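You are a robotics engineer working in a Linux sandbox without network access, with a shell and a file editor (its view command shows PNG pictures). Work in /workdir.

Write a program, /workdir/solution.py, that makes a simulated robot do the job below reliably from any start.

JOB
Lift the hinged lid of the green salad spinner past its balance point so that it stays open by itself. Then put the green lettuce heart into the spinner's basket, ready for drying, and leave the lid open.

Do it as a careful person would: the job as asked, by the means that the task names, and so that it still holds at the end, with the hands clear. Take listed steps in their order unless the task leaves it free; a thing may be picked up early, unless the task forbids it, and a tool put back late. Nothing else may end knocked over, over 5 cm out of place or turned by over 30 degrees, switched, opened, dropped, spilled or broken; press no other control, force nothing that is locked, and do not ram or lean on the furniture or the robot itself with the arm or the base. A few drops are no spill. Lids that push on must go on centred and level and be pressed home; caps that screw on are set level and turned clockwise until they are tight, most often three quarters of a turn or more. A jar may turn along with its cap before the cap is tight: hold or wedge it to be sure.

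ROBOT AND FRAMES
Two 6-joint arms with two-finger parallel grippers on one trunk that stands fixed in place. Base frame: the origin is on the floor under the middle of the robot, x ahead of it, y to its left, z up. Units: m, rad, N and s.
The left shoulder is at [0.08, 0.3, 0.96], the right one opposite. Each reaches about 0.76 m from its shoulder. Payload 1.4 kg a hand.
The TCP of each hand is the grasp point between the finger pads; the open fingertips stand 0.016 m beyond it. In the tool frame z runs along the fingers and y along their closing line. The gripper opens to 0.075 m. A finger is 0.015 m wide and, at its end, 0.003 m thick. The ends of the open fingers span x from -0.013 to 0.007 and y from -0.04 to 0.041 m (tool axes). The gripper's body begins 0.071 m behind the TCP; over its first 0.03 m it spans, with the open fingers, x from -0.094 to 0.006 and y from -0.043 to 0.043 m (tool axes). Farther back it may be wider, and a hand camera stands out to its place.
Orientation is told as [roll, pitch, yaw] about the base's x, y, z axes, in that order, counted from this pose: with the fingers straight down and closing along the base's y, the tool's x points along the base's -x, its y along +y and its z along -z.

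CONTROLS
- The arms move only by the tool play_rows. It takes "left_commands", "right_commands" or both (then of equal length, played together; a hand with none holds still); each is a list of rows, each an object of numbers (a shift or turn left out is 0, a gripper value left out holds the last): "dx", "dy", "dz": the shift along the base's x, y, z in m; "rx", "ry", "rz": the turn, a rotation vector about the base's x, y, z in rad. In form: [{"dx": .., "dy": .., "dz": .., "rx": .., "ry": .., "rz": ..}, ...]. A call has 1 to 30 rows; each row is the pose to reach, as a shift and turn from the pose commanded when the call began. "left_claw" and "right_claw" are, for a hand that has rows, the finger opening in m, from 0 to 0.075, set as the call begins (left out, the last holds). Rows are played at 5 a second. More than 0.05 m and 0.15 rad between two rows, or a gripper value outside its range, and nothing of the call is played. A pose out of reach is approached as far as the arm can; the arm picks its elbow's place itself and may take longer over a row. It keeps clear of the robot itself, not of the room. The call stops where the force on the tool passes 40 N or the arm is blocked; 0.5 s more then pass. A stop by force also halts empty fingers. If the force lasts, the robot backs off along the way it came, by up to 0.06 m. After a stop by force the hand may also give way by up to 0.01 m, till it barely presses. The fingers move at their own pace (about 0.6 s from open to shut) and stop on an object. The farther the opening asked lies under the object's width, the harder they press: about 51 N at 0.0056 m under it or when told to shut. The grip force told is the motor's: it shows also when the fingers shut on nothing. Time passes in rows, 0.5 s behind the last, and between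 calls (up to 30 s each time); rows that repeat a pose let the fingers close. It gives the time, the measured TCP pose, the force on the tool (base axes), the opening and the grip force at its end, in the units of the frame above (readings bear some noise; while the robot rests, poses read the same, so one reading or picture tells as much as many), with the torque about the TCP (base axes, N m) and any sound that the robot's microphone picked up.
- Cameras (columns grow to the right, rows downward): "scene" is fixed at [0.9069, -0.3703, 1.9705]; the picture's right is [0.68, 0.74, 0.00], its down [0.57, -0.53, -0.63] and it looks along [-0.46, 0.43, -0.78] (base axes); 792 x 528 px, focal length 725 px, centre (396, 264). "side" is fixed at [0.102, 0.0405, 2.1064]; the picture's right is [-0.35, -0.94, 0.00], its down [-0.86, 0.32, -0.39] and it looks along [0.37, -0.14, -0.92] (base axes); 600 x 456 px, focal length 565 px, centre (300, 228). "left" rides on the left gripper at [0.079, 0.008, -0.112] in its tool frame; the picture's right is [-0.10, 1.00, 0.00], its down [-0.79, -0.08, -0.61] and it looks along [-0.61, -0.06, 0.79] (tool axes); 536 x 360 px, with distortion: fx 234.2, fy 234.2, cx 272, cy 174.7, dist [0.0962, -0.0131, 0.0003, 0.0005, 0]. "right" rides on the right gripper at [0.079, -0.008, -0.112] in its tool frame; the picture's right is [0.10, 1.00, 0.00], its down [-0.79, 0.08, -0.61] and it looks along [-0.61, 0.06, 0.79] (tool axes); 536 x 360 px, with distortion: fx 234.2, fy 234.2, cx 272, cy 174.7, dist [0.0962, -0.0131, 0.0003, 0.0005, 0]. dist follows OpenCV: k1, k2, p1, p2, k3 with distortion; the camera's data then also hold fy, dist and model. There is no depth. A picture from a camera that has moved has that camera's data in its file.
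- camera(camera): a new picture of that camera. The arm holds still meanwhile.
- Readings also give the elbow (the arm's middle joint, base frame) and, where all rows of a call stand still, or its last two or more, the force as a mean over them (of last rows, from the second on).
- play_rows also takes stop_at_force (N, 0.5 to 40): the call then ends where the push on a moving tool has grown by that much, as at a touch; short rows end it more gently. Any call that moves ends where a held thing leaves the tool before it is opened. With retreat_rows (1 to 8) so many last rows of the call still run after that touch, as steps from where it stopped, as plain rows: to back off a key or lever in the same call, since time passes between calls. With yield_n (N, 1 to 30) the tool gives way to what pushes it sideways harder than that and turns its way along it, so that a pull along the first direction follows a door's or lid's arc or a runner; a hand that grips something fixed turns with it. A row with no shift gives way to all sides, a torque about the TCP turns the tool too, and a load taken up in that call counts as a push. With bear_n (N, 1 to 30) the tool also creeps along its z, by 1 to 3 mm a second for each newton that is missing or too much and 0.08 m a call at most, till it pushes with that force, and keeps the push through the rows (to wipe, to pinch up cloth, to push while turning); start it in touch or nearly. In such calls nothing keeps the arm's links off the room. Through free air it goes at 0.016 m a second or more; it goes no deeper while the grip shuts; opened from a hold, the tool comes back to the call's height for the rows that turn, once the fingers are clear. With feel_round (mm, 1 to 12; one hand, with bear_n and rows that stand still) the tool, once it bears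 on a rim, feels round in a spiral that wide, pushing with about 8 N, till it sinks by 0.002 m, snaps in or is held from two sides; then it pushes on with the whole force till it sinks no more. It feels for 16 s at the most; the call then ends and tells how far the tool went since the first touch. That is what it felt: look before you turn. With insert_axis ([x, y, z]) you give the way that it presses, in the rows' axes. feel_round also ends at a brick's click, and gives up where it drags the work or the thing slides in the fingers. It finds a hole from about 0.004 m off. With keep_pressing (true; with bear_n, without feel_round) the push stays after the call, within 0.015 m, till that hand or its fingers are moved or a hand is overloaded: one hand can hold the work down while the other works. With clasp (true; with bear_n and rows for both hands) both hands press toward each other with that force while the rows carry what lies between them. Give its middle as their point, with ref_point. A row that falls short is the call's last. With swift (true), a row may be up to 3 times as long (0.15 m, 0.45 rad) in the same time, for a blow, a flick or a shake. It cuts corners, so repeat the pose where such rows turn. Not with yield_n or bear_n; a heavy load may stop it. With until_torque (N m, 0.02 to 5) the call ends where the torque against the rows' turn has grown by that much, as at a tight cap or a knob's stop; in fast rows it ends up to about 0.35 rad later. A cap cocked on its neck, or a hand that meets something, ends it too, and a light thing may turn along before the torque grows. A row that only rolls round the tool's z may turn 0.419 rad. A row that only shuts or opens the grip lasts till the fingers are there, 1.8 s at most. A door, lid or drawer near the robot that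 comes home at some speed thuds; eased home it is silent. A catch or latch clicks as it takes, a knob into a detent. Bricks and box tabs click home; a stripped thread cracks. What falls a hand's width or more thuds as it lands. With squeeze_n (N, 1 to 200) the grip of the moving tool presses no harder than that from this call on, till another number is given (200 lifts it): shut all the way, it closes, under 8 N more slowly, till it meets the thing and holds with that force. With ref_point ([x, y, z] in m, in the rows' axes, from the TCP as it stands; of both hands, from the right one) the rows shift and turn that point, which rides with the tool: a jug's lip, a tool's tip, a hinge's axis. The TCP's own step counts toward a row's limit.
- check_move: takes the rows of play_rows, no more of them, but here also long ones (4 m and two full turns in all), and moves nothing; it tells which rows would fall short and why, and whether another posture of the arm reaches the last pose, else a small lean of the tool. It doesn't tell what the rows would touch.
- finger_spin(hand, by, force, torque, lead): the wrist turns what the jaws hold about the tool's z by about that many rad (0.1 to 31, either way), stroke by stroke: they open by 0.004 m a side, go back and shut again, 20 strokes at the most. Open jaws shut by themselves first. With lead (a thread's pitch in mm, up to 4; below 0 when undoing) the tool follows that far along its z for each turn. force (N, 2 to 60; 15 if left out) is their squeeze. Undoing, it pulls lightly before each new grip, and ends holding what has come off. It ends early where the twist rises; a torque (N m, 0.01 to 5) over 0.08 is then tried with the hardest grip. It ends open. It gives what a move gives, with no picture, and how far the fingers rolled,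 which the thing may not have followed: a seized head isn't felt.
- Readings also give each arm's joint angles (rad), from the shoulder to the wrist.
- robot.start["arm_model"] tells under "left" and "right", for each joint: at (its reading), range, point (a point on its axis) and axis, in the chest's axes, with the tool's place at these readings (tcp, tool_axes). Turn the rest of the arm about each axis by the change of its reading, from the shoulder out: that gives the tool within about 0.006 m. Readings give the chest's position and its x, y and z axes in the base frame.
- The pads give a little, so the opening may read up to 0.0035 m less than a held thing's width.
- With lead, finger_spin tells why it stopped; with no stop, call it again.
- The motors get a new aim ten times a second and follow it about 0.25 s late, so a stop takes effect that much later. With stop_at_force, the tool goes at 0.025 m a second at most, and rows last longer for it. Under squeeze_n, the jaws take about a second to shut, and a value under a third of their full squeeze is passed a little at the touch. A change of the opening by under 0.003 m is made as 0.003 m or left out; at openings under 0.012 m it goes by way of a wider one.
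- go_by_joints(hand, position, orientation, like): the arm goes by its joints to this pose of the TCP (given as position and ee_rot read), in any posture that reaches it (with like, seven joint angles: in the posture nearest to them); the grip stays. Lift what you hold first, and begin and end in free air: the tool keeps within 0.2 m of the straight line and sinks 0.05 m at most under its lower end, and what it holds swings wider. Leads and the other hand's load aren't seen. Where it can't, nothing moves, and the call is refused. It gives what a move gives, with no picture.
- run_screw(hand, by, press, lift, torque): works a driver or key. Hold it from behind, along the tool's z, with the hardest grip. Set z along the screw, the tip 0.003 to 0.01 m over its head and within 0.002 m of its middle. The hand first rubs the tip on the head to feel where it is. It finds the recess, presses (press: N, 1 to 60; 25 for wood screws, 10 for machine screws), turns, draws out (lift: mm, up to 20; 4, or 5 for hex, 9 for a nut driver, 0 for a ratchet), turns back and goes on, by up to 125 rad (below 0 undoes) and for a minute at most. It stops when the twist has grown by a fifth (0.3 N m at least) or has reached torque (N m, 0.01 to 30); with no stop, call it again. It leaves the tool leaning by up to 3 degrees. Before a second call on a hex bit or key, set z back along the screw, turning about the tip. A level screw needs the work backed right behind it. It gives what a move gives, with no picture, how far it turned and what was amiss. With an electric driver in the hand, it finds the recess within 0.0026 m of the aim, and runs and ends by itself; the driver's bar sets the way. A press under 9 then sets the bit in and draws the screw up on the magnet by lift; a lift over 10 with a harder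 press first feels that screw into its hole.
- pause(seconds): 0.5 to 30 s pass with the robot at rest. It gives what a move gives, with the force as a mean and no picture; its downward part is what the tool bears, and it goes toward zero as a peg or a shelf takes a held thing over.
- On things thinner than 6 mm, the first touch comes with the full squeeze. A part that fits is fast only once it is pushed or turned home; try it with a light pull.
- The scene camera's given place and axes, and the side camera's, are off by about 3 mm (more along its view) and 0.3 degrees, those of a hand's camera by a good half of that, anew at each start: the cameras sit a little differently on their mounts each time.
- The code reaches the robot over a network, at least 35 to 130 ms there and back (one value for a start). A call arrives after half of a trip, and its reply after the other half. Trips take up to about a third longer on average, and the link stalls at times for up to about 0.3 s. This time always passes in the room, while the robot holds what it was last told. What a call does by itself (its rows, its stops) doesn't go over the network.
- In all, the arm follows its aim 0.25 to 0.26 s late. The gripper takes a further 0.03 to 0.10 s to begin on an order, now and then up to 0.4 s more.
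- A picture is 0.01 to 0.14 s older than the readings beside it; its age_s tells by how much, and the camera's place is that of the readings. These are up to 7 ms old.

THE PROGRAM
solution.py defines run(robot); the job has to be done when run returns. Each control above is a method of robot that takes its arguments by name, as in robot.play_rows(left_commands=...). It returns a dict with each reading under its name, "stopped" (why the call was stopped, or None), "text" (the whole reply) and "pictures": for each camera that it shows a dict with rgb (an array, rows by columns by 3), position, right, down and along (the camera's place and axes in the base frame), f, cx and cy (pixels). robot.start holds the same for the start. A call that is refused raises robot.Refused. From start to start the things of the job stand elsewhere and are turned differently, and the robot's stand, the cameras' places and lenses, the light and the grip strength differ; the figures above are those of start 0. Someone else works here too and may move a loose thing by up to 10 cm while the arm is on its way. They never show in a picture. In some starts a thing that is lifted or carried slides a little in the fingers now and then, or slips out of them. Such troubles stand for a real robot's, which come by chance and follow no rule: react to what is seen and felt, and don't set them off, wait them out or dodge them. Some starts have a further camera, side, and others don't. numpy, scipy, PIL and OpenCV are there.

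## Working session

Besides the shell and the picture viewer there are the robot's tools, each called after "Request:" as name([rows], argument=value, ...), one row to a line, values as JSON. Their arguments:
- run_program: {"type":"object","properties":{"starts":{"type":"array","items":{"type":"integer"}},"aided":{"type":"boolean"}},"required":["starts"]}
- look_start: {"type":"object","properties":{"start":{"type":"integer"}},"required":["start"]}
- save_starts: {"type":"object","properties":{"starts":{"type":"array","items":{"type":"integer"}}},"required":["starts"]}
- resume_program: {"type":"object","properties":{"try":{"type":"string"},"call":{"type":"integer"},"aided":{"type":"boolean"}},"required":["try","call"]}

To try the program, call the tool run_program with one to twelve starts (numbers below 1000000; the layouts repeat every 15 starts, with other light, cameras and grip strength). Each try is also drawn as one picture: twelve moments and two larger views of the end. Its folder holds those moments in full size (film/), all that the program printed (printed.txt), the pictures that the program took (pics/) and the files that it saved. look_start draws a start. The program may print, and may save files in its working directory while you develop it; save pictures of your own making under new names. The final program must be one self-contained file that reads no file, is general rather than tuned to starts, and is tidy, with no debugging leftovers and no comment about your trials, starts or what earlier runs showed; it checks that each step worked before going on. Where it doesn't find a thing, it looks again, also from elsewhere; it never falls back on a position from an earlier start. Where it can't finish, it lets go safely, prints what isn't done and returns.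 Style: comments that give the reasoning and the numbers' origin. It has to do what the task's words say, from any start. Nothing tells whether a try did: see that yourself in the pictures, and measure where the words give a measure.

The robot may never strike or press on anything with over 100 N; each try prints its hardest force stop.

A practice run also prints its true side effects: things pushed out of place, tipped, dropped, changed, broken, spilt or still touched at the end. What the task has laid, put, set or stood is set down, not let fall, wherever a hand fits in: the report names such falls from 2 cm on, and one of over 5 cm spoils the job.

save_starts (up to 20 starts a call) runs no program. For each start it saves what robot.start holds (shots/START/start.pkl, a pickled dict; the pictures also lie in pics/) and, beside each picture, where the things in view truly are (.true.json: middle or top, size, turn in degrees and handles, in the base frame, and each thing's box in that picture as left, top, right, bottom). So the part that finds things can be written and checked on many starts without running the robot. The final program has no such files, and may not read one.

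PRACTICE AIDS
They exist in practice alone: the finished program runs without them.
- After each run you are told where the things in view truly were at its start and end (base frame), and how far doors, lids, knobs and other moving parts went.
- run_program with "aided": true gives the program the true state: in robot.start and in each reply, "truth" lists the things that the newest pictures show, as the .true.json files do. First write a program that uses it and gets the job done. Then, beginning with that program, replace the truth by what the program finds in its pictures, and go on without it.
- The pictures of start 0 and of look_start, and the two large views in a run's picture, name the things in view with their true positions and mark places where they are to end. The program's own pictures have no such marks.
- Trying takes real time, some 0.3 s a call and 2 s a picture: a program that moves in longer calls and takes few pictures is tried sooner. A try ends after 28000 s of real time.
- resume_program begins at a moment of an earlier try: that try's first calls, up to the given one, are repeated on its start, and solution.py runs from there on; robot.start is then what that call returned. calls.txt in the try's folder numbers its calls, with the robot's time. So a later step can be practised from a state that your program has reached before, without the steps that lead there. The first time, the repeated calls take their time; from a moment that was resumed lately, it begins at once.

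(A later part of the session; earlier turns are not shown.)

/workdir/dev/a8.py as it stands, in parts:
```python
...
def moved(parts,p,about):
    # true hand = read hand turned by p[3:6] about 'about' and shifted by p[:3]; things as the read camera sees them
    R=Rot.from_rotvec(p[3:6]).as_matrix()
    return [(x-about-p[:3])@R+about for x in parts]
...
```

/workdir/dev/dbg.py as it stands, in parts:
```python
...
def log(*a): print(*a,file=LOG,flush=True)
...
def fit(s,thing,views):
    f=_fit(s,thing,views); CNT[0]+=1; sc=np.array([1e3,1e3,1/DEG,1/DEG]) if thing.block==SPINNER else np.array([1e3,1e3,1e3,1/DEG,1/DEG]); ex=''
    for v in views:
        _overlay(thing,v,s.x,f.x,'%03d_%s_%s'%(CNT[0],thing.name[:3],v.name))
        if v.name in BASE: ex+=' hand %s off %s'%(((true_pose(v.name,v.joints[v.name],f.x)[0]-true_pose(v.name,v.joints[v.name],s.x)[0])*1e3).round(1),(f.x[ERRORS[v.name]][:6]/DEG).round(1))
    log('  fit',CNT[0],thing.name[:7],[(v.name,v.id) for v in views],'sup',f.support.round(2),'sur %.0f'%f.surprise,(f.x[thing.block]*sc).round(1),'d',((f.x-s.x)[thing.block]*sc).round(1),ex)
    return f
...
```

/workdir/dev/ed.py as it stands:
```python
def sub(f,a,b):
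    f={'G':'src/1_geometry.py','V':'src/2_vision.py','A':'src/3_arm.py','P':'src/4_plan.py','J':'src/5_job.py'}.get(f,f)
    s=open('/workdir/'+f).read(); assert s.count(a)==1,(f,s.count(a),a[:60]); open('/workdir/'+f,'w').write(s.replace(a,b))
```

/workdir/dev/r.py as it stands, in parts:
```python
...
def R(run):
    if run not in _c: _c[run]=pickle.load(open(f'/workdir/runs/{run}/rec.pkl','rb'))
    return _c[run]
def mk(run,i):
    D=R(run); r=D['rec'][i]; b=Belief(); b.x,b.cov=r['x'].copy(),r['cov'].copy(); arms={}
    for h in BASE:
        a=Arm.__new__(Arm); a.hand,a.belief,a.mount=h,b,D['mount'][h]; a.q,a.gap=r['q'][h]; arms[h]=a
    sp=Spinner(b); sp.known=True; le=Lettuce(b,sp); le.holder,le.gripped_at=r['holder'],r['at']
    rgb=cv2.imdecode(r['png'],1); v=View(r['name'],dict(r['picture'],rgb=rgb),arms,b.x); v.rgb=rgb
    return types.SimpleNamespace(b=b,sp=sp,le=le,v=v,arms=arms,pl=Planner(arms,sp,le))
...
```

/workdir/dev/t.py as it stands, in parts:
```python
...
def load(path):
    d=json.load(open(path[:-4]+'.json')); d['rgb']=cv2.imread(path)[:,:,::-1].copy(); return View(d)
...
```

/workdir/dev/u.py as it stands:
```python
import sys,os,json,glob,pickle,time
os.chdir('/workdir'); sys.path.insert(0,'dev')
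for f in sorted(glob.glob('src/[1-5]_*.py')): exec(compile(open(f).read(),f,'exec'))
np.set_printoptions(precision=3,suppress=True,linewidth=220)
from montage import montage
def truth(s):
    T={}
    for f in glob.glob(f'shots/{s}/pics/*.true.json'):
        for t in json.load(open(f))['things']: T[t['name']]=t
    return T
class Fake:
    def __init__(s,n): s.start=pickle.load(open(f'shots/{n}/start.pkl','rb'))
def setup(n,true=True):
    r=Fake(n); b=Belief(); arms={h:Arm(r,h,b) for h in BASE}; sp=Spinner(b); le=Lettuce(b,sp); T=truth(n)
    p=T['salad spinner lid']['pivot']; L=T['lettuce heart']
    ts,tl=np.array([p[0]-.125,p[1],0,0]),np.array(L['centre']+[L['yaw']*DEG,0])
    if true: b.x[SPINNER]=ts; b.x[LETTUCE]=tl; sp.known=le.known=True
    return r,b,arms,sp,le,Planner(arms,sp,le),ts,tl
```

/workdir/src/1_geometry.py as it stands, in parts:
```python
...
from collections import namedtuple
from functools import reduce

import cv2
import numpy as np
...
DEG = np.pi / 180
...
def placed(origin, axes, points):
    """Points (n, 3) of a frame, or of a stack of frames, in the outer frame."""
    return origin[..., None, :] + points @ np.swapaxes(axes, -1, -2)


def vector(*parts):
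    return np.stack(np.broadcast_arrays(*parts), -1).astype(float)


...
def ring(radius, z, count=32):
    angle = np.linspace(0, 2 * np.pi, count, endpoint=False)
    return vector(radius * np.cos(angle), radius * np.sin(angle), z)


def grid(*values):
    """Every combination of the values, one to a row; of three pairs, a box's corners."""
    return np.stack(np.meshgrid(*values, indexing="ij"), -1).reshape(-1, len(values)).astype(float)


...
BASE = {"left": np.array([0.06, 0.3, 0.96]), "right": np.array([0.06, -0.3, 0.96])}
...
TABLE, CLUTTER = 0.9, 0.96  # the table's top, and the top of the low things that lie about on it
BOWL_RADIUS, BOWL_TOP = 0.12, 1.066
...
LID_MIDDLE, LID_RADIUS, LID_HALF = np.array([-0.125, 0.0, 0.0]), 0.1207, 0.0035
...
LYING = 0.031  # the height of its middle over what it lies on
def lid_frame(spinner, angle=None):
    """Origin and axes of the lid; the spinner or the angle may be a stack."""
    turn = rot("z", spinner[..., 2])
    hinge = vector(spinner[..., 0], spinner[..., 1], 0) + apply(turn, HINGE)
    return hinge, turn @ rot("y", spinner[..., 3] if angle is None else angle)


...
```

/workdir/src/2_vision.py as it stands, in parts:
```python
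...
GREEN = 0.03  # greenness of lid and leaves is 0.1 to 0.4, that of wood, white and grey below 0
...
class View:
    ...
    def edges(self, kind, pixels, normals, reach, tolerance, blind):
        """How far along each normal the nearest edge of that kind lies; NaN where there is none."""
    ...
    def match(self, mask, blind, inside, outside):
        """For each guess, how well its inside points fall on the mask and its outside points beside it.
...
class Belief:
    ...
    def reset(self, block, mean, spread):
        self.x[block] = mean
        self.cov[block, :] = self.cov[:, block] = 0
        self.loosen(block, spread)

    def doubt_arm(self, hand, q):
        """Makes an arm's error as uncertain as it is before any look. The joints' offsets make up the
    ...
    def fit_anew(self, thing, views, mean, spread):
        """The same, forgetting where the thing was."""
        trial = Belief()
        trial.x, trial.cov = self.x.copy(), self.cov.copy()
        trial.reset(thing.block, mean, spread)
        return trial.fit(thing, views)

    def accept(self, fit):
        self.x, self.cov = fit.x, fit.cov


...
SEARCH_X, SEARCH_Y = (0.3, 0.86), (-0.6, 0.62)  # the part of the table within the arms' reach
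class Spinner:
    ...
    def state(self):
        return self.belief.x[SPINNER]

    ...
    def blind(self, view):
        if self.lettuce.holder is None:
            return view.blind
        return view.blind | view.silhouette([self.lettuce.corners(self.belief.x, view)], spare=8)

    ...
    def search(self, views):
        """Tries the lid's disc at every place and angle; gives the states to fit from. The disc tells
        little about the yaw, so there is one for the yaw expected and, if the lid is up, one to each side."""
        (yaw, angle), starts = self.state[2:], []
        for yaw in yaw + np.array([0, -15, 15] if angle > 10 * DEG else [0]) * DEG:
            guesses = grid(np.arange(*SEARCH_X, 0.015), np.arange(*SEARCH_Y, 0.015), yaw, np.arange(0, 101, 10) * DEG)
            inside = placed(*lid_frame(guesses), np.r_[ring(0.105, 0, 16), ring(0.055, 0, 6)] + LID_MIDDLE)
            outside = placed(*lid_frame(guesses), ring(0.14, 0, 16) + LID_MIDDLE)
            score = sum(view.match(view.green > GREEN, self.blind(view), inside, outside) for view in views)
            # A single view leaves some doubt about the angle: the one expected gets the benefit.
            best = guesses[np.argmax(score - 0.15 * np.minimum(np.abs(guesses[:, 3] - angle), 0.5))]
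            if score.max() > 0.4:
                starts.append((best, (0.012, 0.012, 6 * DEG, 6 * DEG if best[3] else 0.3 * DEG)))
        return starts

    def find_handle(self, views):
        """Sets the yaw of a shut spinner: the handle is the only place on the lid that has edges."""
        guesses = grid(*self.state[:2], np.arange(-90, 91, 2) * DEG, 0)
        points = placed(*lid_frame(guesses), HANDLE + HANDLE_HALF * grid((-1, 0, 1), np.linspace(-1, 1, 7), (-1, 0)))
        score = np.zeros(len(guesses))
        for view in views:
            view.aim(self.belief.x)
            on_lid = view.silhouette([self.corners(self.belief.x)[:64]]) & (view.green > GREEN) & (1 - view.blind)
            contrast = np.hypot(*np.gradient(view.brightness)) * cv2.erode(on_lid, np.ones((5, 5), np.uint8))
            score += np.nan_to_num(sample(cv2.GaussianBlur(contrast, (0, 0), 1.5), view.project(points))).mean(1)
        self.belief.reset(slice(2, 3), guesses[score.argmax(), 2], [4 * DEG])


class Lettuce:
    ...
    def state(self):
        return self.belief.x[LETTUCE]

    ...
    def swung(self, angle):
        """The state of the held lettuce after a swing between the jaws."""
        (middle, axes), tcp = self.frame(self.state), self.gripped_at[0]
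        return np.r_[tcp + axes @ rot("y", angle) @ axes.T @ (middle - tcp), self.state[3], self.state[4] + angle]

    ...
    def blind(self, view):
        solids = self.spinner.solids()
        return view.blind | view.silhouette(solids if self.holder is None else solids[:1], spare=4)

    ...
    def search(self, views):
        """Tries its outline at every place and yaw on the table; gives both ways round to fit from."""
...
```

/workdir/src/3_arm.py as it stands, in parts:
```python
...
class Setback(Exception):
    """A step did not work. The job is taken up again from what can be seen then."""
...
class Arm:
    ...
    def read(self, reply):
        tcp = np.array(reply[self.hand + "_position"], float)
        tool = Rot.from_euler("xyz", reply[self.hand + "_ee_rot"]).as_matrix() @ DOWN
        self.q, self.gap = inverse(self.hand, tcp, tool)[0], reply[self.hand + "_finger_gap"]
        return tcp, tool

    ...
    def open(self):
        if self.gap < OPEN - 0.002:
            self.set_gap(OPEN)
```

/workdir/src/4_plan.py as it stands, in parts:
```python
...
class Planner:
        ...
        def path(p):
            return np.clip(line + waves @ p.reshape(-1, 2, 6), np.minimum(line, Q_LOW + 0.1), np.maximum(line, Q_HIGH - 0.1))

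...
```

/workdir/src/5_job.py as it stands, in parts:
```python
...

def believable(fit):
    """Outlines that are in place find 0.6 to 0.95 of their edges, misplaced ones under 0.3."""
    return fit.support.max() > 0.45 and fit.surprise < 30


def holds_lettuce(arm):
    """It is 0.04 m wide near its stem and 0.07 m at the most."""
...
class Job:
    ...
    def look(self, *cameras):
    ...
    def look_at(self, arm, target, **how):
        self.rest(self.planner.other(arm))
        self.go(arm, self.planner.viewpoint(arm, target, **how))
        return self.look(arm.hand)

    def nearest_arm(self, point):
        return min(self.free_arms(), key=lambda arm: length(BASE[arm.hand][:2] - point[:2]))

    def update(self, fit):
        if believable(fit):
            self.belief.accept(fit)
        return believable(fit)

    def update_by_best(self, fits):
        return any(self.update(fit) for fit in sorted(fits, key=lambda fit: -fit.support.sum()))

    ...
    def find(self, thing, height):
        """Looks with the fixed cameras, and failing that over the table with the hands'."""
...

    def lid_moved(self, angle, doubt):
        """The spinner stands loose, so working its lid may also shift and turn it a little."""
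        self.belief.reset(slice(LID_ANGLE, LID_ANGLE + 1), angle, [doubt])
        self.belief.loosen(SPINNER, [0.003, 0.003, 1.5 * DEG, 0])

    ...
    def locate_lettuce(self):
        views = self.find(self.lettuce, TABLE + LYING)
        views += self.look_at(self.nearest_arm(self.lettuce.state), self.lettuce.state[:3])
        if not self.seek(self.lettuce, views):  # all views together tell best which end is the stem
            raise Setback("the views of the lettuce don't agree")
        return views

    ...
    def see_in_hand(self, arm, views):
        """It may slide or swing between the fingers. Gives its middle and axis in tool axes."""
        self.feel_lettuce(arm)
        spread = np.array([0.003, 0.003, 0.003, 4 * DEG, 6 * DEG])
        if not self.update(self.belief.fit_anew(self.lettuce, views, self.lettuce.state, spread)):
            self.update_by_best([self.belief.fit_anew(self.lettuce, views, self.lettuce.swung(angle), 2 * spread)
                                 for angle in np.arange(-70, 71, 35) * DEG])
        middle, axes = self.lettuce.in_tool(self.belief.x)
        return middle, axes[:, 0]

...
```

```bash
cd /workdir; cat > /tmp/e2.py <<'E'
import sys,re; sys.path.insert(0,'dev')
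s=open('src/2_vision.py').read()
a=s.index('''        """Tries the lid's disc at every place and angle;'''); b=s.index('    def find_handle')
s=s[:a]+'''        """Tries the lid's disc at every place and angle. One view hardly tells a shut lid from a raised one
        farther off, or how a raised one is turned, so each of these gives a state to fit from."""
        starts = []
        for turn, angles in [(0, 0), *product((0, -15, 15), (np.arange(10, 71, 10), np.arange(80, 101, 10)))]:
            guesses = grid(np.arange(*SEARCH_X, 0.015), np.arange(*SEARCH_Y, 0.015), self.state[2] + turn * DEG, angles * DEG)
            inside = placed(*lid_frame(guesses), np.r_[ring(0.105, 0, 16), ring(0.055, 0, 6)] + LID_MIDDLE)
            outside = placed(*lid_frame(guesses), ring(0.14, 0, 16) + LID_MIDDLE)
            score = sum(view.match(view.green > GREEN, self.blind(view), inside, outside) for view in views)
            best = guesses[score.argmax()]
            if score.max() > 0.4:
                starts.append((best, (0.012, 0.012, 6 * DEG, 6 * DEG if best[3] else 0.3 * DEG)))
        return starts

'''+s[b:]
open('src/2_vision.py','w').write(s)
from ed import sub
sub('G','from functools import reduce\n','from functools import reduce\nfrom itertools import product\n')
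E
python3 /tmp/e2.py; cd dev; cat > s1.py <<'E'
from r import *
import re,time,sys
runs=sys.argv[1:]
for run in runs:
    t=open(f'/workdir/runs/{run}/log.txt').read()
    for m in re.finditer(r"find_spinner \[\]\n((?:  .*\n)+)",t):
        for ids in dict.fromkeys(re.findall(r"salad s \[(.*?)\] sup",m[1])):
            ids=[int(i) for i in re.findall(r", (\d+)\)",ids)]
            for use in ([ids] if len(ids)==1 else [ids,ids[:1]]):
                o=mk(run,use[-1]); vs=[mk(run,i).v for i in use]; t0=time.time()
                for h in BASE: o.b.doubt_arm(h,np.array([0,.08,1.525,1.53,0,0]))
                fs=[o.b.fit_anew(o.sp,vs,*s) for s in o.sp.search(vs)]
                fs.sort(key=lambda f:-f.support.sum())
                print(run[4:],[(v.name) for v in vs],use,'%.1fs'%(time.time()-t0),' | '.join('%.2f %s'%(f.support.sum(),(f.x[:4]*[1e3,1e3,1/DEG,1/DEG]).round().astype(int).tolist()) for f in fs[:3]))
E
python3 s1.py 017_start60 017_start62 017_start64 017_start67 017_start72 017_start73 > /tmp/a.txt & python3 s1.py $(cd ../runs; ls -d 013* 012*) > /tmp/b.txt; wait; cat /tmp/a.txt /tmp/b.txt
```

```text
start60 ['scene'] [0] 0.6s 0.83 [546, 45, 0, 1] | 0.83 [548, 50, 0, 0] | 0.76 [545, 40, 14, 1]
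start60 ['scene'] [4] 0.5s 0.82 [544, 48, -1, 0] | 0.82 [543, 43, 0, 1] | 0.75 [543, 43, 12, 1]
start60 ['scene'] [22] 0.4s 0.81 [554, 65, -13, 100] | 0.38 [551, 48, -11, 99]
start60 ['left'] [23] 0.5s 0.57 [655, -16, 0, 75] | 0.35 [622, -16, 6, 82] | 0.33 [616, -55, 11, 92]
start60 ['left'] [24] 0.6s 0.40 [849, 21, 21, 67] | 0.39 [726, 11, 21, 90] | 0.36 [821, 36, 0, 69]
start60 ['left'] [25] 0.5s 0.76 [631, 14, -3, 66] | 0.62 [598, 65, -18, 97] | 0.60 [600, -1, 10, 65]
start60 ['right'] [26] 0.4s 0.90 [557, 52, -10, 98] | 0.72 [625, 82, -19, 93]
start60 ['scene'] [31] 0.5s 0.77 [557, 65, -13, 100] | 0.77 [556, 64, -13, 100] | 0.32 [615, 54, -38, 68]
start62 ['scene'] [0] 0.6s 0.82 [556, -2, 0, 0] | 0.55 [550, -9, -3, 64] | 0.38 [600, -1, 16, 26]
start62 ['scene'] [3] 0.5s 0.70 [554, -2, -9, 0] | 0.43 [601, 3, -28, 31] | 0.38 [601, 0, -12, 29]
start62 ['left'] [4] 0.5s 0.43 [591, -36, 4, 3] | 0.39 [594, -47, -11, 4] | 0.35 [596, -57, -26, 4]
start62 ['left'] [6] 0.4s 0.42 [657, -64, 5, 3] | 0.40 [672, -78, -11, 3] | 0.37 [674, -91, -26, 2]
start62 ['scene'] [10] 0.5s 0.69 [554, -2, -9, 0] | 0.40 [602, 3, -28, 31] | 0.37 [601, 0, -12, 30]
start62 ['scene'] [26] 0.4s 0.59 [541, -1, 0, 99]
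start64 ['scene'] [0] 0.4s 0.62 [541, 1, -1, 0] | 0.47 [575, -16, 1, 5] | 0.42 [565, -11, 11, 4]
start64 ['scene'] [16] 0.4s 0.73 [541, 3, -1, 99] | 0.38 [527, 32, -5, 102]
start64 ['right'] [26] 0.5s 0.73 [705, 24, 14, 73] | 0.66 [646, 7, 2, 73] | 0.56 [747, 26, 29, 77]
start64 ['right'] [33] 0.5s 0.78 [722, 21, 28, 72] | 0.62 [645, 5, 2, 73] | 0.60 [736, 51, 15, 73]
start64 ['left'] [38] 0.6s 0.59 [557, -17, -4, 97] | 0.32 [568, 9, 10, 75] | 0.24 [813, -56, 16, 0]
start64 ['left'] [39] 0.5s 0.82 [539, 13, -4, 102] | 0.48 [619, -34, 7, 94] | 0.22 [744, -109, 31, 6]
start64 ['left'] [40] 0.5s 0.74 [555, -3, -1, 77] | 0.59 [530, -5, -4, 97] | 0.52 [541, -29, 10, 73]
start64 ['left'] [44] 0.6s 0.59 [559, -16, -5, 96] | 0.28 [546, -51, 5, 100] | 0.26 [617, -53, 7, 77]
start64 ['left'] [45] 0.5s 0.72 [542, 22, -8, 98] | 0.49 [608, -51, 17, 106] | 0.28 [760, -109, 10, 0]
start64 ['left'] [46] 0.5s 0.61 [526, 0, 4, 75] | 0.56 [514, 12, -4, 100] | 0.51 [525, -1, 1, 81]
start64 ['scene'] [50] 0.4s 0.70 [550, 12, -8, 101] | 0.68 [548, 11, -8, 101]
start67 ['scene'] [0] 0.4s 0.94 [552, -4, 1, 0] | 0.94 [551, 0, 0, 1] | 0.85 [549, 2, 14, 1]
start67 ['scene'] [3] 0.4s 0.92 [552, -3, 2, 0] | 0.89 [552, 1, -8, 1] | 0.88 [552, 1, 5, 1]
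start67 ['scene'] [17] 0.4s 0.89 [622, -41, 22, 72] | 0.76 [552, 0, -2, 96] | 0.73 [613, -36, 20, 73]
start72 ['scene'] [0] 0.6s 0.91 [548, -95, 0, 1] | 0.91 [553, -99, 0, 0] | 0.83 [548, -95, 15, 1]
start72 ['scene'] [3] 0.5s 0.90 [547, -95, 0, 1] | 0.85 [550, -97, 12, 0] | 0.83 [546, -94, 12, 1]
start72 ['scene'] [22] 0.6s 0.87 [554, -92, -8, 100] | 0.25 [563, -69, -19, 97] | 0.24 [734, -136, 12, 18]
start73 ['scene'] [0] 0.4s 0.94 [552, -3, 1, 0] | 0.93 [552, 4, 0, 1] | 0.88 [552, 4, 13, 0]
start73 ['scene'] [16] 0.4s 0.86 [633, -51, 33, 68] | 0.76 [546, 0, -1, 97] | 0.42 [550, -5, 11, 100]
start73 ['scene'] [23] 0.4s 0.76 [546, -2, -1, 96] | 0.76 [546, -3, -1, 97]
start0 ['scene', 'side'] [0, 1] 0.8s 1.51 [547, 50, 0, 0] | 1.49 [545, 49, 0, 1] | 1.33 [546, 49, -14, 1]
start0 ['scene'] [0] 0.5s 0.72 [547, 51, 0, 0] | 0.72 [547, 50, 0, 1] | 0.63 [548, 53, 16, 2]
start1 ['scene', 'side'] [0, 1] 0.7s 1.55 [549, -6, 1, 0] | 1.54 [547, -4, -1, 0] | 1.38 [549, -6, 16, 0]
start1 ['scene'] [0] 0.5s 0.80 [546, -4, 0, 0] | 0.80 [550, -10, -1, -1] | 0.75 [549, -8, 15, 0]
start11 ['scene', 'side'] [0, 1] 0.9s 1.53 [553, -100, 0, 0] | 1.52 [552, -100, 0, 0] | 1.36 [556, -99, -14, 0]
start11 ['scene'] [0] 0.5s 0.78 [558, -100, 0, 0] | 0.66 [558, -100, 15, 0] | 0.42 [591, -84, -16, 35]
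start12 ['scene', 'side'] [0, 1] 0.8s 1.61 [547, -99, 0, 0] | 1.60 [545, -99, 0, 0] | 1.40 [547, -97, 13, 0]
start12 ['scene'] [0] 0.4s 0.84 [544, -99, 0, 0] | 0.84 [555, -94, 0, -1] | 0.71 [554, -95, -13, 0]
start4 ['scene', 'side'] [0, 1] 0.8s 1.81 [547, 1, 0, 1] | 1.81 [550, -2, 0, 0] | 1.66 [547, 1, 15, 1]
start4 ['scene'] [0] 0.4s 0.89 [543, 4, 0, 1] | 0.88 [548, -4, 1, 0] | 0.82 [544, 0, 15, 1]
start6 ['scene', 'side'] [0, 1] 0.7s 1.33 [599, -151, 0, 1] | 1.32 [603, -151, 0, 0] | 1.29 [599, -153, -16, 1]
start6 ['scene'] [0] 0.3s 
start22 ['scene', 'side'] [0, 1] 0.7s 1.56 [552, -1, 0, 0] | 1.55 [554, -1, 0, 0] | 1.37 [552, -1, 13, 1]
start22 ['scene'] [0] 0.5s 0.80 [556, -3, 0, 0] | 0.80 [555, -5, 0, 0] | 0.69 [556, -3, 14, 1]
start23 ['scene', 'side'] [0, 1] 0.7s 1.56 [554, -4, 0, 0] | 1.55 [553, -3, 0, 1] | 1.45 [553, -4, 15, 1]
start23 ['scene'] [0] 0.4s 0.88 [553, -7, 1, 0] | 0.87 [549, -3, 0, 1] | 0.83 [548, -3, 17, 1]
start24 ['scene', 'side'] [0, 1] 0.8s 1.65 [551, -2, 0, 0] | 1.64 [551, 0, 0, 0] | 1.43 [551, 0, -15, 0]
start24 ['scene'] [0] 0.5s 0.80 [552, -4, 0, 0] | 0.49 [549, -7, 14, 66] | 0.41 [599, 20, 0, 32]
start25 ['scene', 'side'] [0, 1] 0.7s 1.60 [550, -49, 0, 0] | 1.57 [551, -51, 0, 0] | 1.40 [552, -51, 15, 1]
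start25 ['scene'] [0] 0.5s 0.79 [557, -50, 0, 0] | 0.77 [552, -48, 0, 0] | 0.69 [557, -50, 16, 0]
start25 ['scene', 'side'] [30, 31] 0.6s 1.37 [547, -48, 0, 98]
start25 ['scene'] [30] 0.3s 
start25 ['scene', 'side'] [36, 37] 0.6s 1.39 [546, -48, 0, 98]
start25 ['scene'] [36] 0.3s 
start28 ['scene', 'side'] [0, 1] 0.7s 1.76 [550, -5, 1, 0] | 1.74 [549, -3, 0, 1] | 1.64 [547, -3, 13, 1]
start28 ['scene'] [0] 0.4s 0.93 [545, 2, 0, 1] | 0.92 [546, -7, 1, 0] | 0.88 [545, 3, -15, 1]
start29 ['scene', 'side'] [0, 1] 0.7s 1.73 [553, 46, 0, 0] | 1.71 [553, 43, 0, 0] | 1.58 [553, 47, -12, 0]
start29 ['scene'] [0] 0.5s 0.83 [560, 42, 0, -1] | 0.81 [556, 39, 0, 0] | 0.69 [560, 39, -14, -1]
start32 ['scene', 'side'] [0, 1] 0.7s 1.56 [548, 2, 0, 1] | 1.55 [552, 1, 0, 0] | 1.43 [548, 2, 15, 1]
start32 ['scene'] [0] 0.5s 0.81 [545, 4, 0, 1] | 0.81 [551, 2, 0, 0] | 0.73 [544, 9, -17, 2]
start32 ['scene', 'side'] [30, 31] 0.7s 0.81 [578, 7, -7, 88] | 0.79 [579, 10, -7, 88]
start32 ['scene'] [30] 0.5s 0.35 [591, 14, -15, 86] | 0.31 [594, -4, -2, 87] | 0.25 [642, -31, 10, 81]
start32 ['scene', 'side'] [33, 34] 0.7s 1.54 [551, 1, -3, 98] | 1.01 [554, 5, -4, 93] | 0.41 [558, 32, -14, 96]
start32 ['scene'] [33] 0.5s 0.79 [550, 3, -3, 98] | 0.30 [543, -21, 3, 103] | 0.21 [659, -6, -20, 71]
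start32 ['scene', 'side'] [44, 45] 0.7s 1.65 [551, 4, -3, 98] | 1.58 [552, 2, -3, 98] | 0.38 [583, -11, 3, 90]
start32 ['scene'] [44] 0.5s 0.80 [550, 2, -3, 99] | 0.31 [557, 31, -12, 101] | 0.21 [548, -24, 7, 103]
start32 ['scene', 'side'] [55, 56] 0.7s 1.65 [552, 4, -3, 98] | 1.62 [553, 2, -3, 98] | 0.40 [586, -10, 2, 90]
start32 ['scene'] [55] 0.5s 0.79 [551, 2, -3, 99] | 0.31 [558, 31, -12, 101] | 0.22 [550, -24, 7, 103]
start32 ['scene', 'side'] [66, 67] 0.7s 1.65 [553, 4, -3, 98] | 1.64 [552, 3, -3, 98] | 0.41 [587, -10, 2, 90]
start32 ['scene'] [66] 0.5s 0.78 [552, 2, -3, 99] | 0.31 [558, 31, -12, 101] | 0.22 [548, -23, 7, 103]
start35 ['scene', 'side'] [0, 1] 0.8s 1.64 [549, -1, 0, 0] | 1.63 [550, -1, 1, 0] | 1.47 [551, 1, -15, 1]
start35 ['scene'] [0] 0.4s 0.86 [549, 0, 1, 0] | 0.85 [552, 3, 1, 0] | 0.78 [552, 3, -15, 1]
start36 ['scene', 'side'] [0, 1] 0.8s 1.64 [595, -151, 0, 0] | 1.63 [596, -151, 0, 0] | 1.43 [596, -151, 12, 0]
start36 ['scene'] [0] 0.7s 0.79 [595, -153, 0, 0] | 0.65 [595, -148, 13, 0] | 0.44 [615, -139, -2, 5]
start36 ['scene', 'side'] [6, 7] 0.8s 1.73 [603, -157, 2, 18] | 1.73 [603, -156, 1, 18] | 1.67 [603, -157, 5, 18]
start36 ['scene'] [6] 0.4s 0.88 [604, -155, 1, 18] | 0.85 [602, -158, 7, 17] | 0.82 [605, -153, -4, 19]
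start36 ['scene', 'side'] [23, 24] 0.9s 1.71 [606, -157, 1, 88] | 1.62 [604, -156, 1, 88] | 1.61 [604, -158, 1, 88]
start36 ['scene'] [23] 0.5s 0.85 [604, -157, 1, 88] | 0.84 [604, -158, 1, 88] | 0.84 [605, -157, 1, 88]
start37 ['scene', 'side'] [0, 1] 0.7s 1.73 [550, 1, 0, 0] | 1.71 [548, -1, 0, 0] | 1.58 [550, 2, 12, 0]
start37 ['scene'] [0] 0.5s 0.88 [548, -4, 1, 0] | 0.80 [551, -1, 13, 0] | 0.80 [551, -1, -16, 1]
start37 ['scene', 'side'] [27, 28] 0.8s 1.78 [545, 1, -1, 98]
start37 ['scene'] [27] 0.4s 
start42 ['scene', 'side'] [0, 1] 0.9s 1.48 [547, -100, 0, 0] | 1.48 [547, -101, 0, 0] | 1.26 [549, -101, 13, 1]
start42 ['scene'] [0] 0.6s 0.65 [545, -100, 0, 0] | 0.51 [549, -104, 12, 1] | 0.28 [647, -172, -14, 37]
start42 ['scene', 'side'] [14, 15] 1.0s 1.56 [549, -97, -1, 96] | 0.69 [688, -121, 20, 41] | 0.51 [533, -120, 6, 98]
start42 ['scene'] [14] 0.5s 0.43 [529, -81, -2, 100] | 0.36 [522, -46, -9, 102] | 0.32 [528, -131, 8, 100]
start44 ['scene', 'side'] [0, 1] 0.9s 1.66 [551, 49, 0, 0] | 1.65 [549, 47, 0, 2] | 1.51 [552, 47, 12, 1]
start44 ['scene'] [0] 0.6s 0.85 [555, 55, -1, 0] | 0.85 [548, 47, 0, 2] | 0.78 [552, 48, 12, 1]
```

```bash
cd /workdir; cat > /tmp/e3.py <<'E'
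import sys,re; sys.path.insert(0,'dev')
from ed import sub
s=open('src/5_job.py').read()
a=s.index('    def update(self, fit):'); b=s.index('    def lid_moved')
s=s[:a]+'''    def update(self, *fits, witnesses=1):
        """Takes over the best of these fits that so many views bear out, and tells whether there is one.
        Outlines that are in place find 0.6 to 0.95 of their edges, misplaced ones mostly under 0.3."""
        good = [fit for fit in fits if np.sum(fit.support > 0.45) >= witnesses and fit.surprise < 30]
        if good:
            self.belief.accept(max(good, key=lambda fit: fit.support.sum()))
        return bool(good)

    def check(self, thing, views):
        """A hand's view tells where the thing is from that hand, and that it hasn't been moved.
        Where it shows too little, the fixed cameras can still vouch for the latter."""
        if not (self.update(self.belief.fit(thing, views))
                or self.update(self.belief.fit(thing, views + self.look(*self.fixed)))):
            raise Setback(f"the {thing.name} isn't where it was")

    def seek(self, thing, views, witnesses=1):
        """Searches these views for the thing, wherever it may be now."""
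        fits = [self.belief.fit_anew(thing, views, *start) for start in thing.search(views)]
        return self.update(*fits, witnesses=witnesses)

    def look_for(self, thing, height):
        """Views of the fixed cameras and then, while more are asked for, of one part of the table after another."""
        yield self.look(*self.fixed)
        for spot in vector([0.55, 0.65, 0.47, 0.55, 0.55, 0.55], [0, 0.22, 0.22, -0.25, 0.45, -0.48], height):
            yield self.look_at(self.nearest_arm(spot), spot)
        raise Setback(f"the {thing.name} is nowhere to be seen")

    def find_spinner(self):
        """It takes two views: in one, a disc looks the same at two different tilts."""
        self.spinner.known, views = False, []
        for more in self.look_for(self.spinner, BOWL_TOP):
            views += more
            if self.seek(self.spinner, views, witnesses=2):
                break
        if self.spinner.state[3] < 3 * DEG:
            self.update(self.belief.fit_anew(self.spinner, views, *self.spinner.search_handle(views)))
        self.spinner.known = True

'''+s[b:]
open('src/5_job.py','w').write(s)
sub('J','''def believable(fit):
    """Outlines that are in place find 0.6 to 0.95 of their edges, misplaced ones under 0.3."""
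    return fit.support.max() > 0.45 and fit.surprise < 30


''','')
sub('J','''        views = self.find(self.lettuce, TABLE + LYING)
''','''        views = next(views for views in self.look_for(self.lettuce, TABLE + LYING) if self.seek(self.lettuce, views))
''')
sub('J','''            self.update_by_best([self.belief.fit_anew(self.lettuce, views, self.lettuce.swung(angle), 2 * spread)
                                 for angle in np.arange(-70, 71, 35) * DEG])''','''            self.update(*(self.belief.fit_anew(self.lettuce, views, self.lettuce.swung(angle), 2 * spread)
                          for angle in np.arange(-70, 71, 35) * DEG))''')
sub('V','''    def find_handle(self, views):
        """Sets the yaw of a shut spinner: the handle is the only place on the lid that has edges."""''','''    def search_handle(self, views):
        """The state to fit a shut spinner from. Its yaw shows by the handle, the only place on the lid with edges."""''')
sub('V','''        self.belief.reset(slice(2, 3), guesses[score.argmax(), 2], [4 * DEG])
''','''        return guesses[score.argmax()], (0.006, 0.006, 4 * DEG, 0.3 * DEG)
''')
E
python3 /tmp/e3.py; grep -n "update_by_best\|believable\|find_handle\|self.find(" src/*.py dev/dbg.py dev/dry.py; ls shots/0 shots/0/pics; cat shots/0/pics/000_scene.true.json | head -c 1500; sed -n 1,40p dev/dry.py
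```

```text
shots/0:
pics
start.pkl

shots/0/pics:
000_left.json
000_left.png
000_left.true.json
000_right.json
000_right.png
000_right.true.json
000_scene.json
000_scene.png
000_scene.true.json
000_side.json
000_side.png
000_side.true.json
{"time_s": 0.0, "things": [{"name": "salad spinner lid", "centre": [0.545, 0.05, 1.072], "handles": [[0.448, 0.05, 1.09]], "moves": "turns", "axis": [0.0, 1.0, 0.0], "pivot": [0.675, 0.05, 1.071], "now": -0.0, "shut_open": [0.0, 100.0], "box": [356, 287, 528, 437]}, {"name": "lettuce heart", "centre": [0.53, 0.252, 0.931], "size": [0.141, 0.076, 0.062], "yaw": -172.0, "tilt": 0, "foot_top_z": [0.9, 0.962], "box": [481, 293, 553, 355]}, {"name": "felt waxing pad", "centre": [0.374, 0.42, 0.925], "size": [0.06, 0.06, 0.05], "yaw": 97.0, "tilt": 0, "foot_top_z": [0.9, 0.95], "box": [492, 210, 524, 246]}, {"name": "market tray", "centre": [0.5, -0.45, 0.93], "size": [0.36, 0.24, 0.06], "yaw": 90.0, "tilt": 0, "foot_top_z": [0.9, 0.96], "box": [104, 455, 264, 528]}, {"name": "spinner basket", "centre": [0.55, 0.05, 0.986], "moves": "turns", "axis": [0.0, 0.0, 1.0], "pivot": [0.55, 0.05, 0.95], "now": 0.0, "shut_open": [0.0, 360.0]}, {"name": "salad spinner", "centre": [0.55, 0.035, 0.983], "size": [0.27, 0.24, 0.165], "yaw": -90.0, "tilt": 0, "foot_top_z": [0.9, 1.065], "box": [352, 394, 512, 483]}, {"name": "comfrey packet", "centre": [0.58, 0.57, 0.909], "size": [0.06, 0.09, 0.018], "yaw": 86.0, "tilt": 0, "foot_top_z": [0.9, 0.918], "box": [615, 228, 672, 273]}, {"name": "salad spinner crank", "centre": [0.55, -0.145, 0.977], "handles": [[0.55, -0.175, 0.95]], "moves": "turns", "axis": [0.0, 1.0, 0.0], "pivot": [0.55, -0.1, 1.02], "now": 0.0, "shut_open": [0.0, 360.0], "box": [# kinematic dry run: perfect arms, no vision. usage: dry.py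 layouts [dx dy dyaw of the spinner] 
from u import *
class Ref(Exception): pass
class Sim:
    Refused=Ref
    def __init__(s,n):
        s.start=pickle.load(open(f'shots/{n}/start.pkl','rb')); s.r={k:v for k,v in s.start.items() if k!='pictures'}; s.rows=0; s.job=None; s.next_gap=None
    def play_rows(s,**k):
        h='left' if 'left_commands' in k else 'right'; rows=k[h+'_commands']; assert len(rows)<=30; s.rows+=len(rows)+3
        d=np.array([[r[x] for x in('dx','dy','dz','rx','ry','rz')] for r in rows]); d0=np.r_[np.zeros((1,6)),d]
        R=Rot.from_rotvec(d0[:,3:])
        assert length(np.diff(d0[:,:3],axis=0)).max()<=.05 and (R[1:]*R[:-1].inv()).magnitude().max()<=.15
        s.r[h+'_position']=np.array(s.r[h+'_position'])+d[-1,:3]
        s.r[h+'_ee_rot']=(R[-1]*Rot.from_euler('xyz',s.r[h+'_ee_rot'])).as_euler('xyz')
        if h+'_claw' in k: s.r[h+'_finger_gap']={HANDLE_SQUEEZE:.05,LETTUCE_SQUEEZE:.062}.get(k.get('squeeze_n'),k[h+'_claw'])
        s.r['stopped']=None; s.r['text']=''; return s.r
class Dry(Job):
    def __init__(s,n,ts=None,tl=None,verbose=True):
        r=Sim(n); Job.__init__(s,r); *_,a,b=setup(n); s.ts=a if ts is None else ts(a); s.tl=b if tl is None else tl(b); s.worst=(1,''); s.notes=[]; s.turns=0; s.v=verbose
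        rt=s.planner.route
        def route(arm,goal):
            t=time.process_time(); way=rt(arm,goal); c=np.r_[[arm.q],way]; fine=np.linspace(c[:-1],c[1:],4 if len(way)>1 else 60,axis=1).reshape(-1,6); room=s.planner.free_room(arm,fine)
            ms=room.min(0)-np.minimum(np.minimum(room[0],room[-1]),.04); k=ms.argmin(); m=ms[k]; room=room[:,k]
            if m<s.worst[0]: s.worst=(m,'%s %s min %.0f ends %.0f %.0f'%(sys._getframe(3).f_code.co_name,sys._getframe(2).f_code.co_name,room.min()*1e3,room[0]*1e3,room[-1]*1e3))
            return way
        s.planner.route=route
        pp=s.planner.plan_picking
        def plan_picking(g): p=pp(g); s.notes.append('pick %s %.1f'%(p.arm.hand[0],p.cost)); return p
        s.planner.plan_picking=plan_picking
        po=s.planner.plan_opening
        def plan_opening(): p=po(); s.notes.append('lift %s %.1f push %.1f'%(p[0].arm.hand[0],p[0].cost,p[1].cost)); return p
        s.planner.plan_opening=plan_opening
        s.lettuce.clutter=lambda v:(lambda at:0*at[...,0])
        s.belief.x[SPINNER]=s.ts
    def look(s,*a): return []
    def check(s,*a):
        if sys._getframe(1).f_code.co_name=='push_lid_over': s.belief.x[3]=98*DEG
    def seek(s,thing,views):
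        if thing is s.lettuce: s.belief.x[LETTUCE]=s.tl
        return True
```

```bash
cd /workdir/dev; cat > s2.py <<'E'
from r import *
import re,time,sys,json
def job(o):
    j=Job.__new__(Job); j.belief,j.spinner,j.lettuce,j.arms=o.b,o.sp,o.le,o.arms; return j
for run in sys.argv[1:]:
    n=int(run.split('start')[1])%15
    tr=[t for t in json.load(open(f'/workdir/shots/{n}/pics/000_scene.true.json'))['things'] if t['name']=='spinner basket']
    tr=np.array(tr[0]['centre'][:2]) if tr else np.zeros(2)
    D=R(run)['rec']; names=[r['name'] for r in D[:6]]; out=''
    hand=next(i for i,nm in enumerate(names) if nm in BASE)
    for use in ([0,1],[0,hand]):
        if use==[0,1] and names[1]!='side': continue
        o=mk(run,0); vs=[mk(run,i).v for i in use]; j=job(o); sup=[]
        for h in BASE: o.b.doubt_arm(h,np.array([0,.08,1.525,1.53,0,0]))
        acc=o.b.accept; o.b.accept=lambda f:(sup.append(f.support.round(2).tolist()),acc(f))
        j.look_for=lambda *a:iter([vs]); j.find_spinner()
        out+=' | %s %s yaw %.1f lid %.1f %s'%(names[use[1]][:2],((o.b.x[:2]-tr)*1e3).round(),o.b.x[2]/DEG,o.b.x[3]/DEG,sup)
    print(run[4:],out)
E
L=$(cd ../runs; ls -d 012* 013* 014* 017*); python3 s2.py $(echo "$L" | head -16) > /tmp/a.txt & python3 s2.py $(echo "$L" | tail -n +17) > /tmp/b.txt; wait; cat /tmp/a.txt /tmp/b.txt
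cat > s3.py <<'E'
from r import *
for run,uses in (('017_start60',([22,23],[22,23,24],[22,25])),('017_start62',([3,4],[3,4,6])),('017_start64',([25,26],[25,26,27],[25,26,27,28],[37,38],[43,44]))):
    for use in uses:
        o=mk(run,use[0]); vs=[mk(run,i).v for i in use]
        for h in BASE: o.b.doubt_arm(h,np.array([0,.08,1.525,1.53,0,0]))
        fs=sorted([o.b.fit_anew(o.sp,vs,*s) for s in o.sp.search(vs)],key=lambda f:-f.support.sum())
        print(run,[v.name for v in vs],' | '.join('%s %.0f %s'%(f.support.round(2),f.surprise,(f.x[:4]*[1e3,1e3,1/DEG,1/DEG]).round().astype(int).tolist()) for f in fs[:3]))
E
python3 s3.py
```

```text
start0  | si [-2. -0.] yaw -0.3 lid 0.1 [[0.72, 0.79], [0.73, 0.79]] | ri [2. 1.] yaw 0.5 lid 0.1 [[0.72, 0.76], [0.73, 0.75]]
start1  | si [-2. -6.] yaw 0.6 lid -0.1 [[0.81, 0.74], [0.82, 0.75]] | ri [ 1. -4.] yaw -0.5 lid -0.0 [[0.8, 0.79], [0.8, 0.78]]
start11  | si [ 553. -100.] yaw -0.4 lid -0.0 [[0.79, 0.74], [0.78, 0.72]] | le [556. -98.] yaw -0.3 lid -0.0 [[0.77, 0.84], [0.77, 0.85]]
start12  | si [-3.  1.] yaw 0.3 lid -0.1 [[0.83, 0.78], [0.83, 0.77]] | le [-2. -1.] yaw -0.6 lid -0.1 [[0.84, 0.86], [0.83, 0.86]]
start4  | si [-2.  1.] yaw -0.0 lid 0.0 [[0.88, 0.94], [0.88, 0.94]] | le [-2. -2.] yaw -2.0 lid -0.0 [[0.85, 0.83], [0.85, 0.83]]
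start6  | si [-1. -1.] yaw -0.2 lid 0.0 [[0.57, 0.76], [0.57, 0.75]] | ri [ 7. -0.] yaw -0.8 lid -0.1 [[0.61, 0.6], [0.61, 0.59]]
start22  | si [ 2. -1.] yaw 0.2 lid 0.0 [[0.8, 0.76], [0.8, 0.76]] | ri [ 4. -4.] yaw -0.8 lid 0.1 [[0.8, 0.73], [0.8, 0.71]]
start23  | si [ 4. -4.] yaw 0.4 lid 0.0 [[0.88, 0.67], [0.88, 0.67]] | ri [ 1. -1.] yaw 1.2 lid 0.1 [[0.88, 0.75], [0.87, 0.76]]
start24  | si [ 1. -2.] yaw 0.2 lid -0.0 [[0.81, 0.84], [0.81, 0.84]] | ri [ 2. -2.] yaw 0.3 lid -0.0 [[0.81, 0.79], [0.81, 0.77]]
start25  | si [-0.  1.] yaw -0.2 lid 0.0 [[0.78, 0.82], [0.77, 0.82]] | ri [ 1. -1.] yaw -0.4 lid 0.0 [[0.78, 0.71], [0.78, 0.71]]
start28  | si [-1. -5.] yaw -0.6 lid 0.0 [[0.92, 0.84], [0.92, 0.85]] | ri [ 1. -2.] yaw -2.7 lid 0.0 [[0.91, 0.73], [0.9, 0.69]]
start29  | si [ 3. -3.] yaw 0.2 lid 0.0 [[0.83, 0.9], [0.83, 0.9]] | ri [ 6. -5.] yaw -0.0 lid -0.0 [[0.82, 0.71], [0.82, 0.71]]
start32  | si [-1.  1.] yaw 0.1 lid 0.2 [[0.81, 0.75], [0.8, 0.74]] | le [5. 2.] yaw 0.5 lid 0.0 [[0.8, 0.78], [0.81, 0.81]]
start35  | si [-1. -0.] yaw 0.2 lid 0.0 [[0.85, 0.79], [0.85, 0.79]] | ri [ 0. -3.] yaw -4.7 lid 0.1 [[0.85, 0.79], [0.8, 0.68]]
start36  | si [-5. -1.] yaw 0.2 lid 0.0 [[0.79, 0.85], [0.79, 0.85]] | ri [-1.  1.] yaw 0.2 lid -0.1 [[0.79, 0.69], [0.79, 0.69]]
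start37  | si [-1.  0.] yaw -0.0 lid -0.0 [[0.9, 0.83], [0.89, 0.83]] | ri [ 4. -3.] yaw -1.4 lid 0.0 [[0.89, 0.76], [0.88, 0.74]]
start42  | si [-3.  0.] yaw 0.0 lid -0.0 [[0.65, 0.83], [0.64, 0.82]] | le [-2.  1.] yaw -0.6 lid -0.0 [[0.66, 0.84], [0.66, 0.83]]
start44  | si [ 2. -0.] yaw 0.2 lid 0.1 [[0.85, 0.81], [0.85, 0.81]] | ri [6. 2.] yaw -1.5 lid 0.1 [[0.85, 0.76], [0.85, 0.73]]
start48  | si [ 1. -2.] yaw -1.0 lid 0.0 [[0.91, 0.82], [0.89, 0.81]] | ri [-3. -3.] yaw -5.1 lid 0.0 [[0.91, 0.82], [0.89, 0.75]]
start49  | si [-1. -4.] yaw -0.9 lid -0.1 [[0.92, 0.84], [0.92, 0.84]] | ri [ 3. -4.] yaw -1.1 lid -0.0 [[0.92, 0.77], [0.9, 0.7]]
start50  | si [-6.  3.] yaw -0.7 lid 0.0 [[0.86, 0.74], [0.86, 0.74]] | ri [-2.  0.] yaw 0.5 lid 0.0 [[0.82, 0.74], [0.82, 0.74]]
start51  | si [-1. -0.] yaw 0.3 lid 0.0 [[0.89, 0.86], [0.89, 0.84]] | ri [ 3. -3.] yaw -0.9 lid 0.0 [[0.88, 0.67], [0.88, 0.68]]
start52  | si [-3. -4.] yaw -0.0 lid -0.0 [[0.83, 0.83], [0.83, 0.83]] | le [-0. -0.] yaw -0.4 lid -0.1 [[0.83, 0.87], [0.83, 0.84]]
start53  | si [-2. -2.] yaw -0.0 lid -0.0 [[0.89, 0.66], [0.88, 0.65]] | ri [-2. -3.] yaw -3.5 lid 0.1 [[0.87, 0.74], [0.87, 0.64]]
start54  | si [-3. -3.] yaw 0.0 lid -0.0 [[0.82, 0.75], [0.82, 0.76]] | ri [ 1. -3.] yaw -5.0 lid 0.0 [[0.82, 0.78], [0.75, 0.7]]
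start56  | si [553. -98.] yaw 0.1 lid -0.0 [[0.8, 0.82], [0.77, 0.82]] | le [555. -99.] yaw 0.0 lid -0.1 [[0.77, 0.86], [0.77, 0.86]]
start60 
start62 
start64 
start67 
start72 
start73 
017_start60 ['scene', 'left'] [0.14 0.69] 4 [602, 59, -15, 87] | [0.12 0.6 ] 3 [625, 19, -1, 79] | [0.04 0.61] 4 [621, 57, -13, 80]
017_start60 ['scene', 'left', 'left'] [0.79 0.46 0.87] 9 [554, 68, -13, 101] | [0.09 0.54 0.59] 11 [575, 37, 3, 79] | [0.08 0.39 0.72] 9 [592, 53, -2, 81]
017_start60 ['scene', 'left'] [0.79 0.69] 5 [558, 65, -13, 100] | [0.78 0.68] 15 [558, 62, -13, 100] | [0.11 0.7 ] 3 [630, 55, -18, 80]
017_start62 ['scene', 'left'] [0.69 0.83] 5 [556, -2, -9, 0] | [0.62 0.69] 9 [557, -2, -27, 0] | [0.53 0.41] 6 [568, -7, 0, 4]
017_start62 ['scene', 'left', 'left'] [0.81 0.93 0.77] 8 [556, 0, 1, 0] | [0.69 0.84 0.81] 3 [555, -1, -10, 0] | [0.69 0.82 0.79] 8 [556, 0, -9, 0]
017_start64 ['scene', 'right'] [0.61 0.81] 2 [544, 1, -1, 99] | [0.22 0.5 ] 1 [579, -19, 7, 92] | [0.04 0.35] 0 [557, -92, 25, 100]
017_start64 ['scene', 'right', 'right'] [0.61 0.8  0.83] 13 [544, 1, -2, 99] | [0.61 0.76 0.84] 2 [543, 2, -2, 99] | [0.08 0.84 0.3 ] 3 [651, -28, 26, 76]
017_start64 ['scene', 'right', 'right', 'right'] [0.6  0.83 0.82 0.38] 13 [544, 1, -2, 99] | [0.61 0.78 0.83 0.4 ] 3 [543, 2, -2, 99] | [0.08 0.84 0.3  0.  ] 3 [651, -28, 26, 76]
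017_start64 ['scene', 'left'] [0.69 0.8 ] 9 [553, 10, -8, 100] | [0.26 0.3 ] 7 [551, -49, 3, 100] | [0.09 0.24] 6 [595, 6, -5, 82]
017_start64 ['scene', 'left'] [0.64 0.41] 2 [547, 13, -8, 101] | [0.26 0.35] 4 [549, -45, 2, 100] | [0.1  0.49] 3 [597, 38, -9, 69]
```

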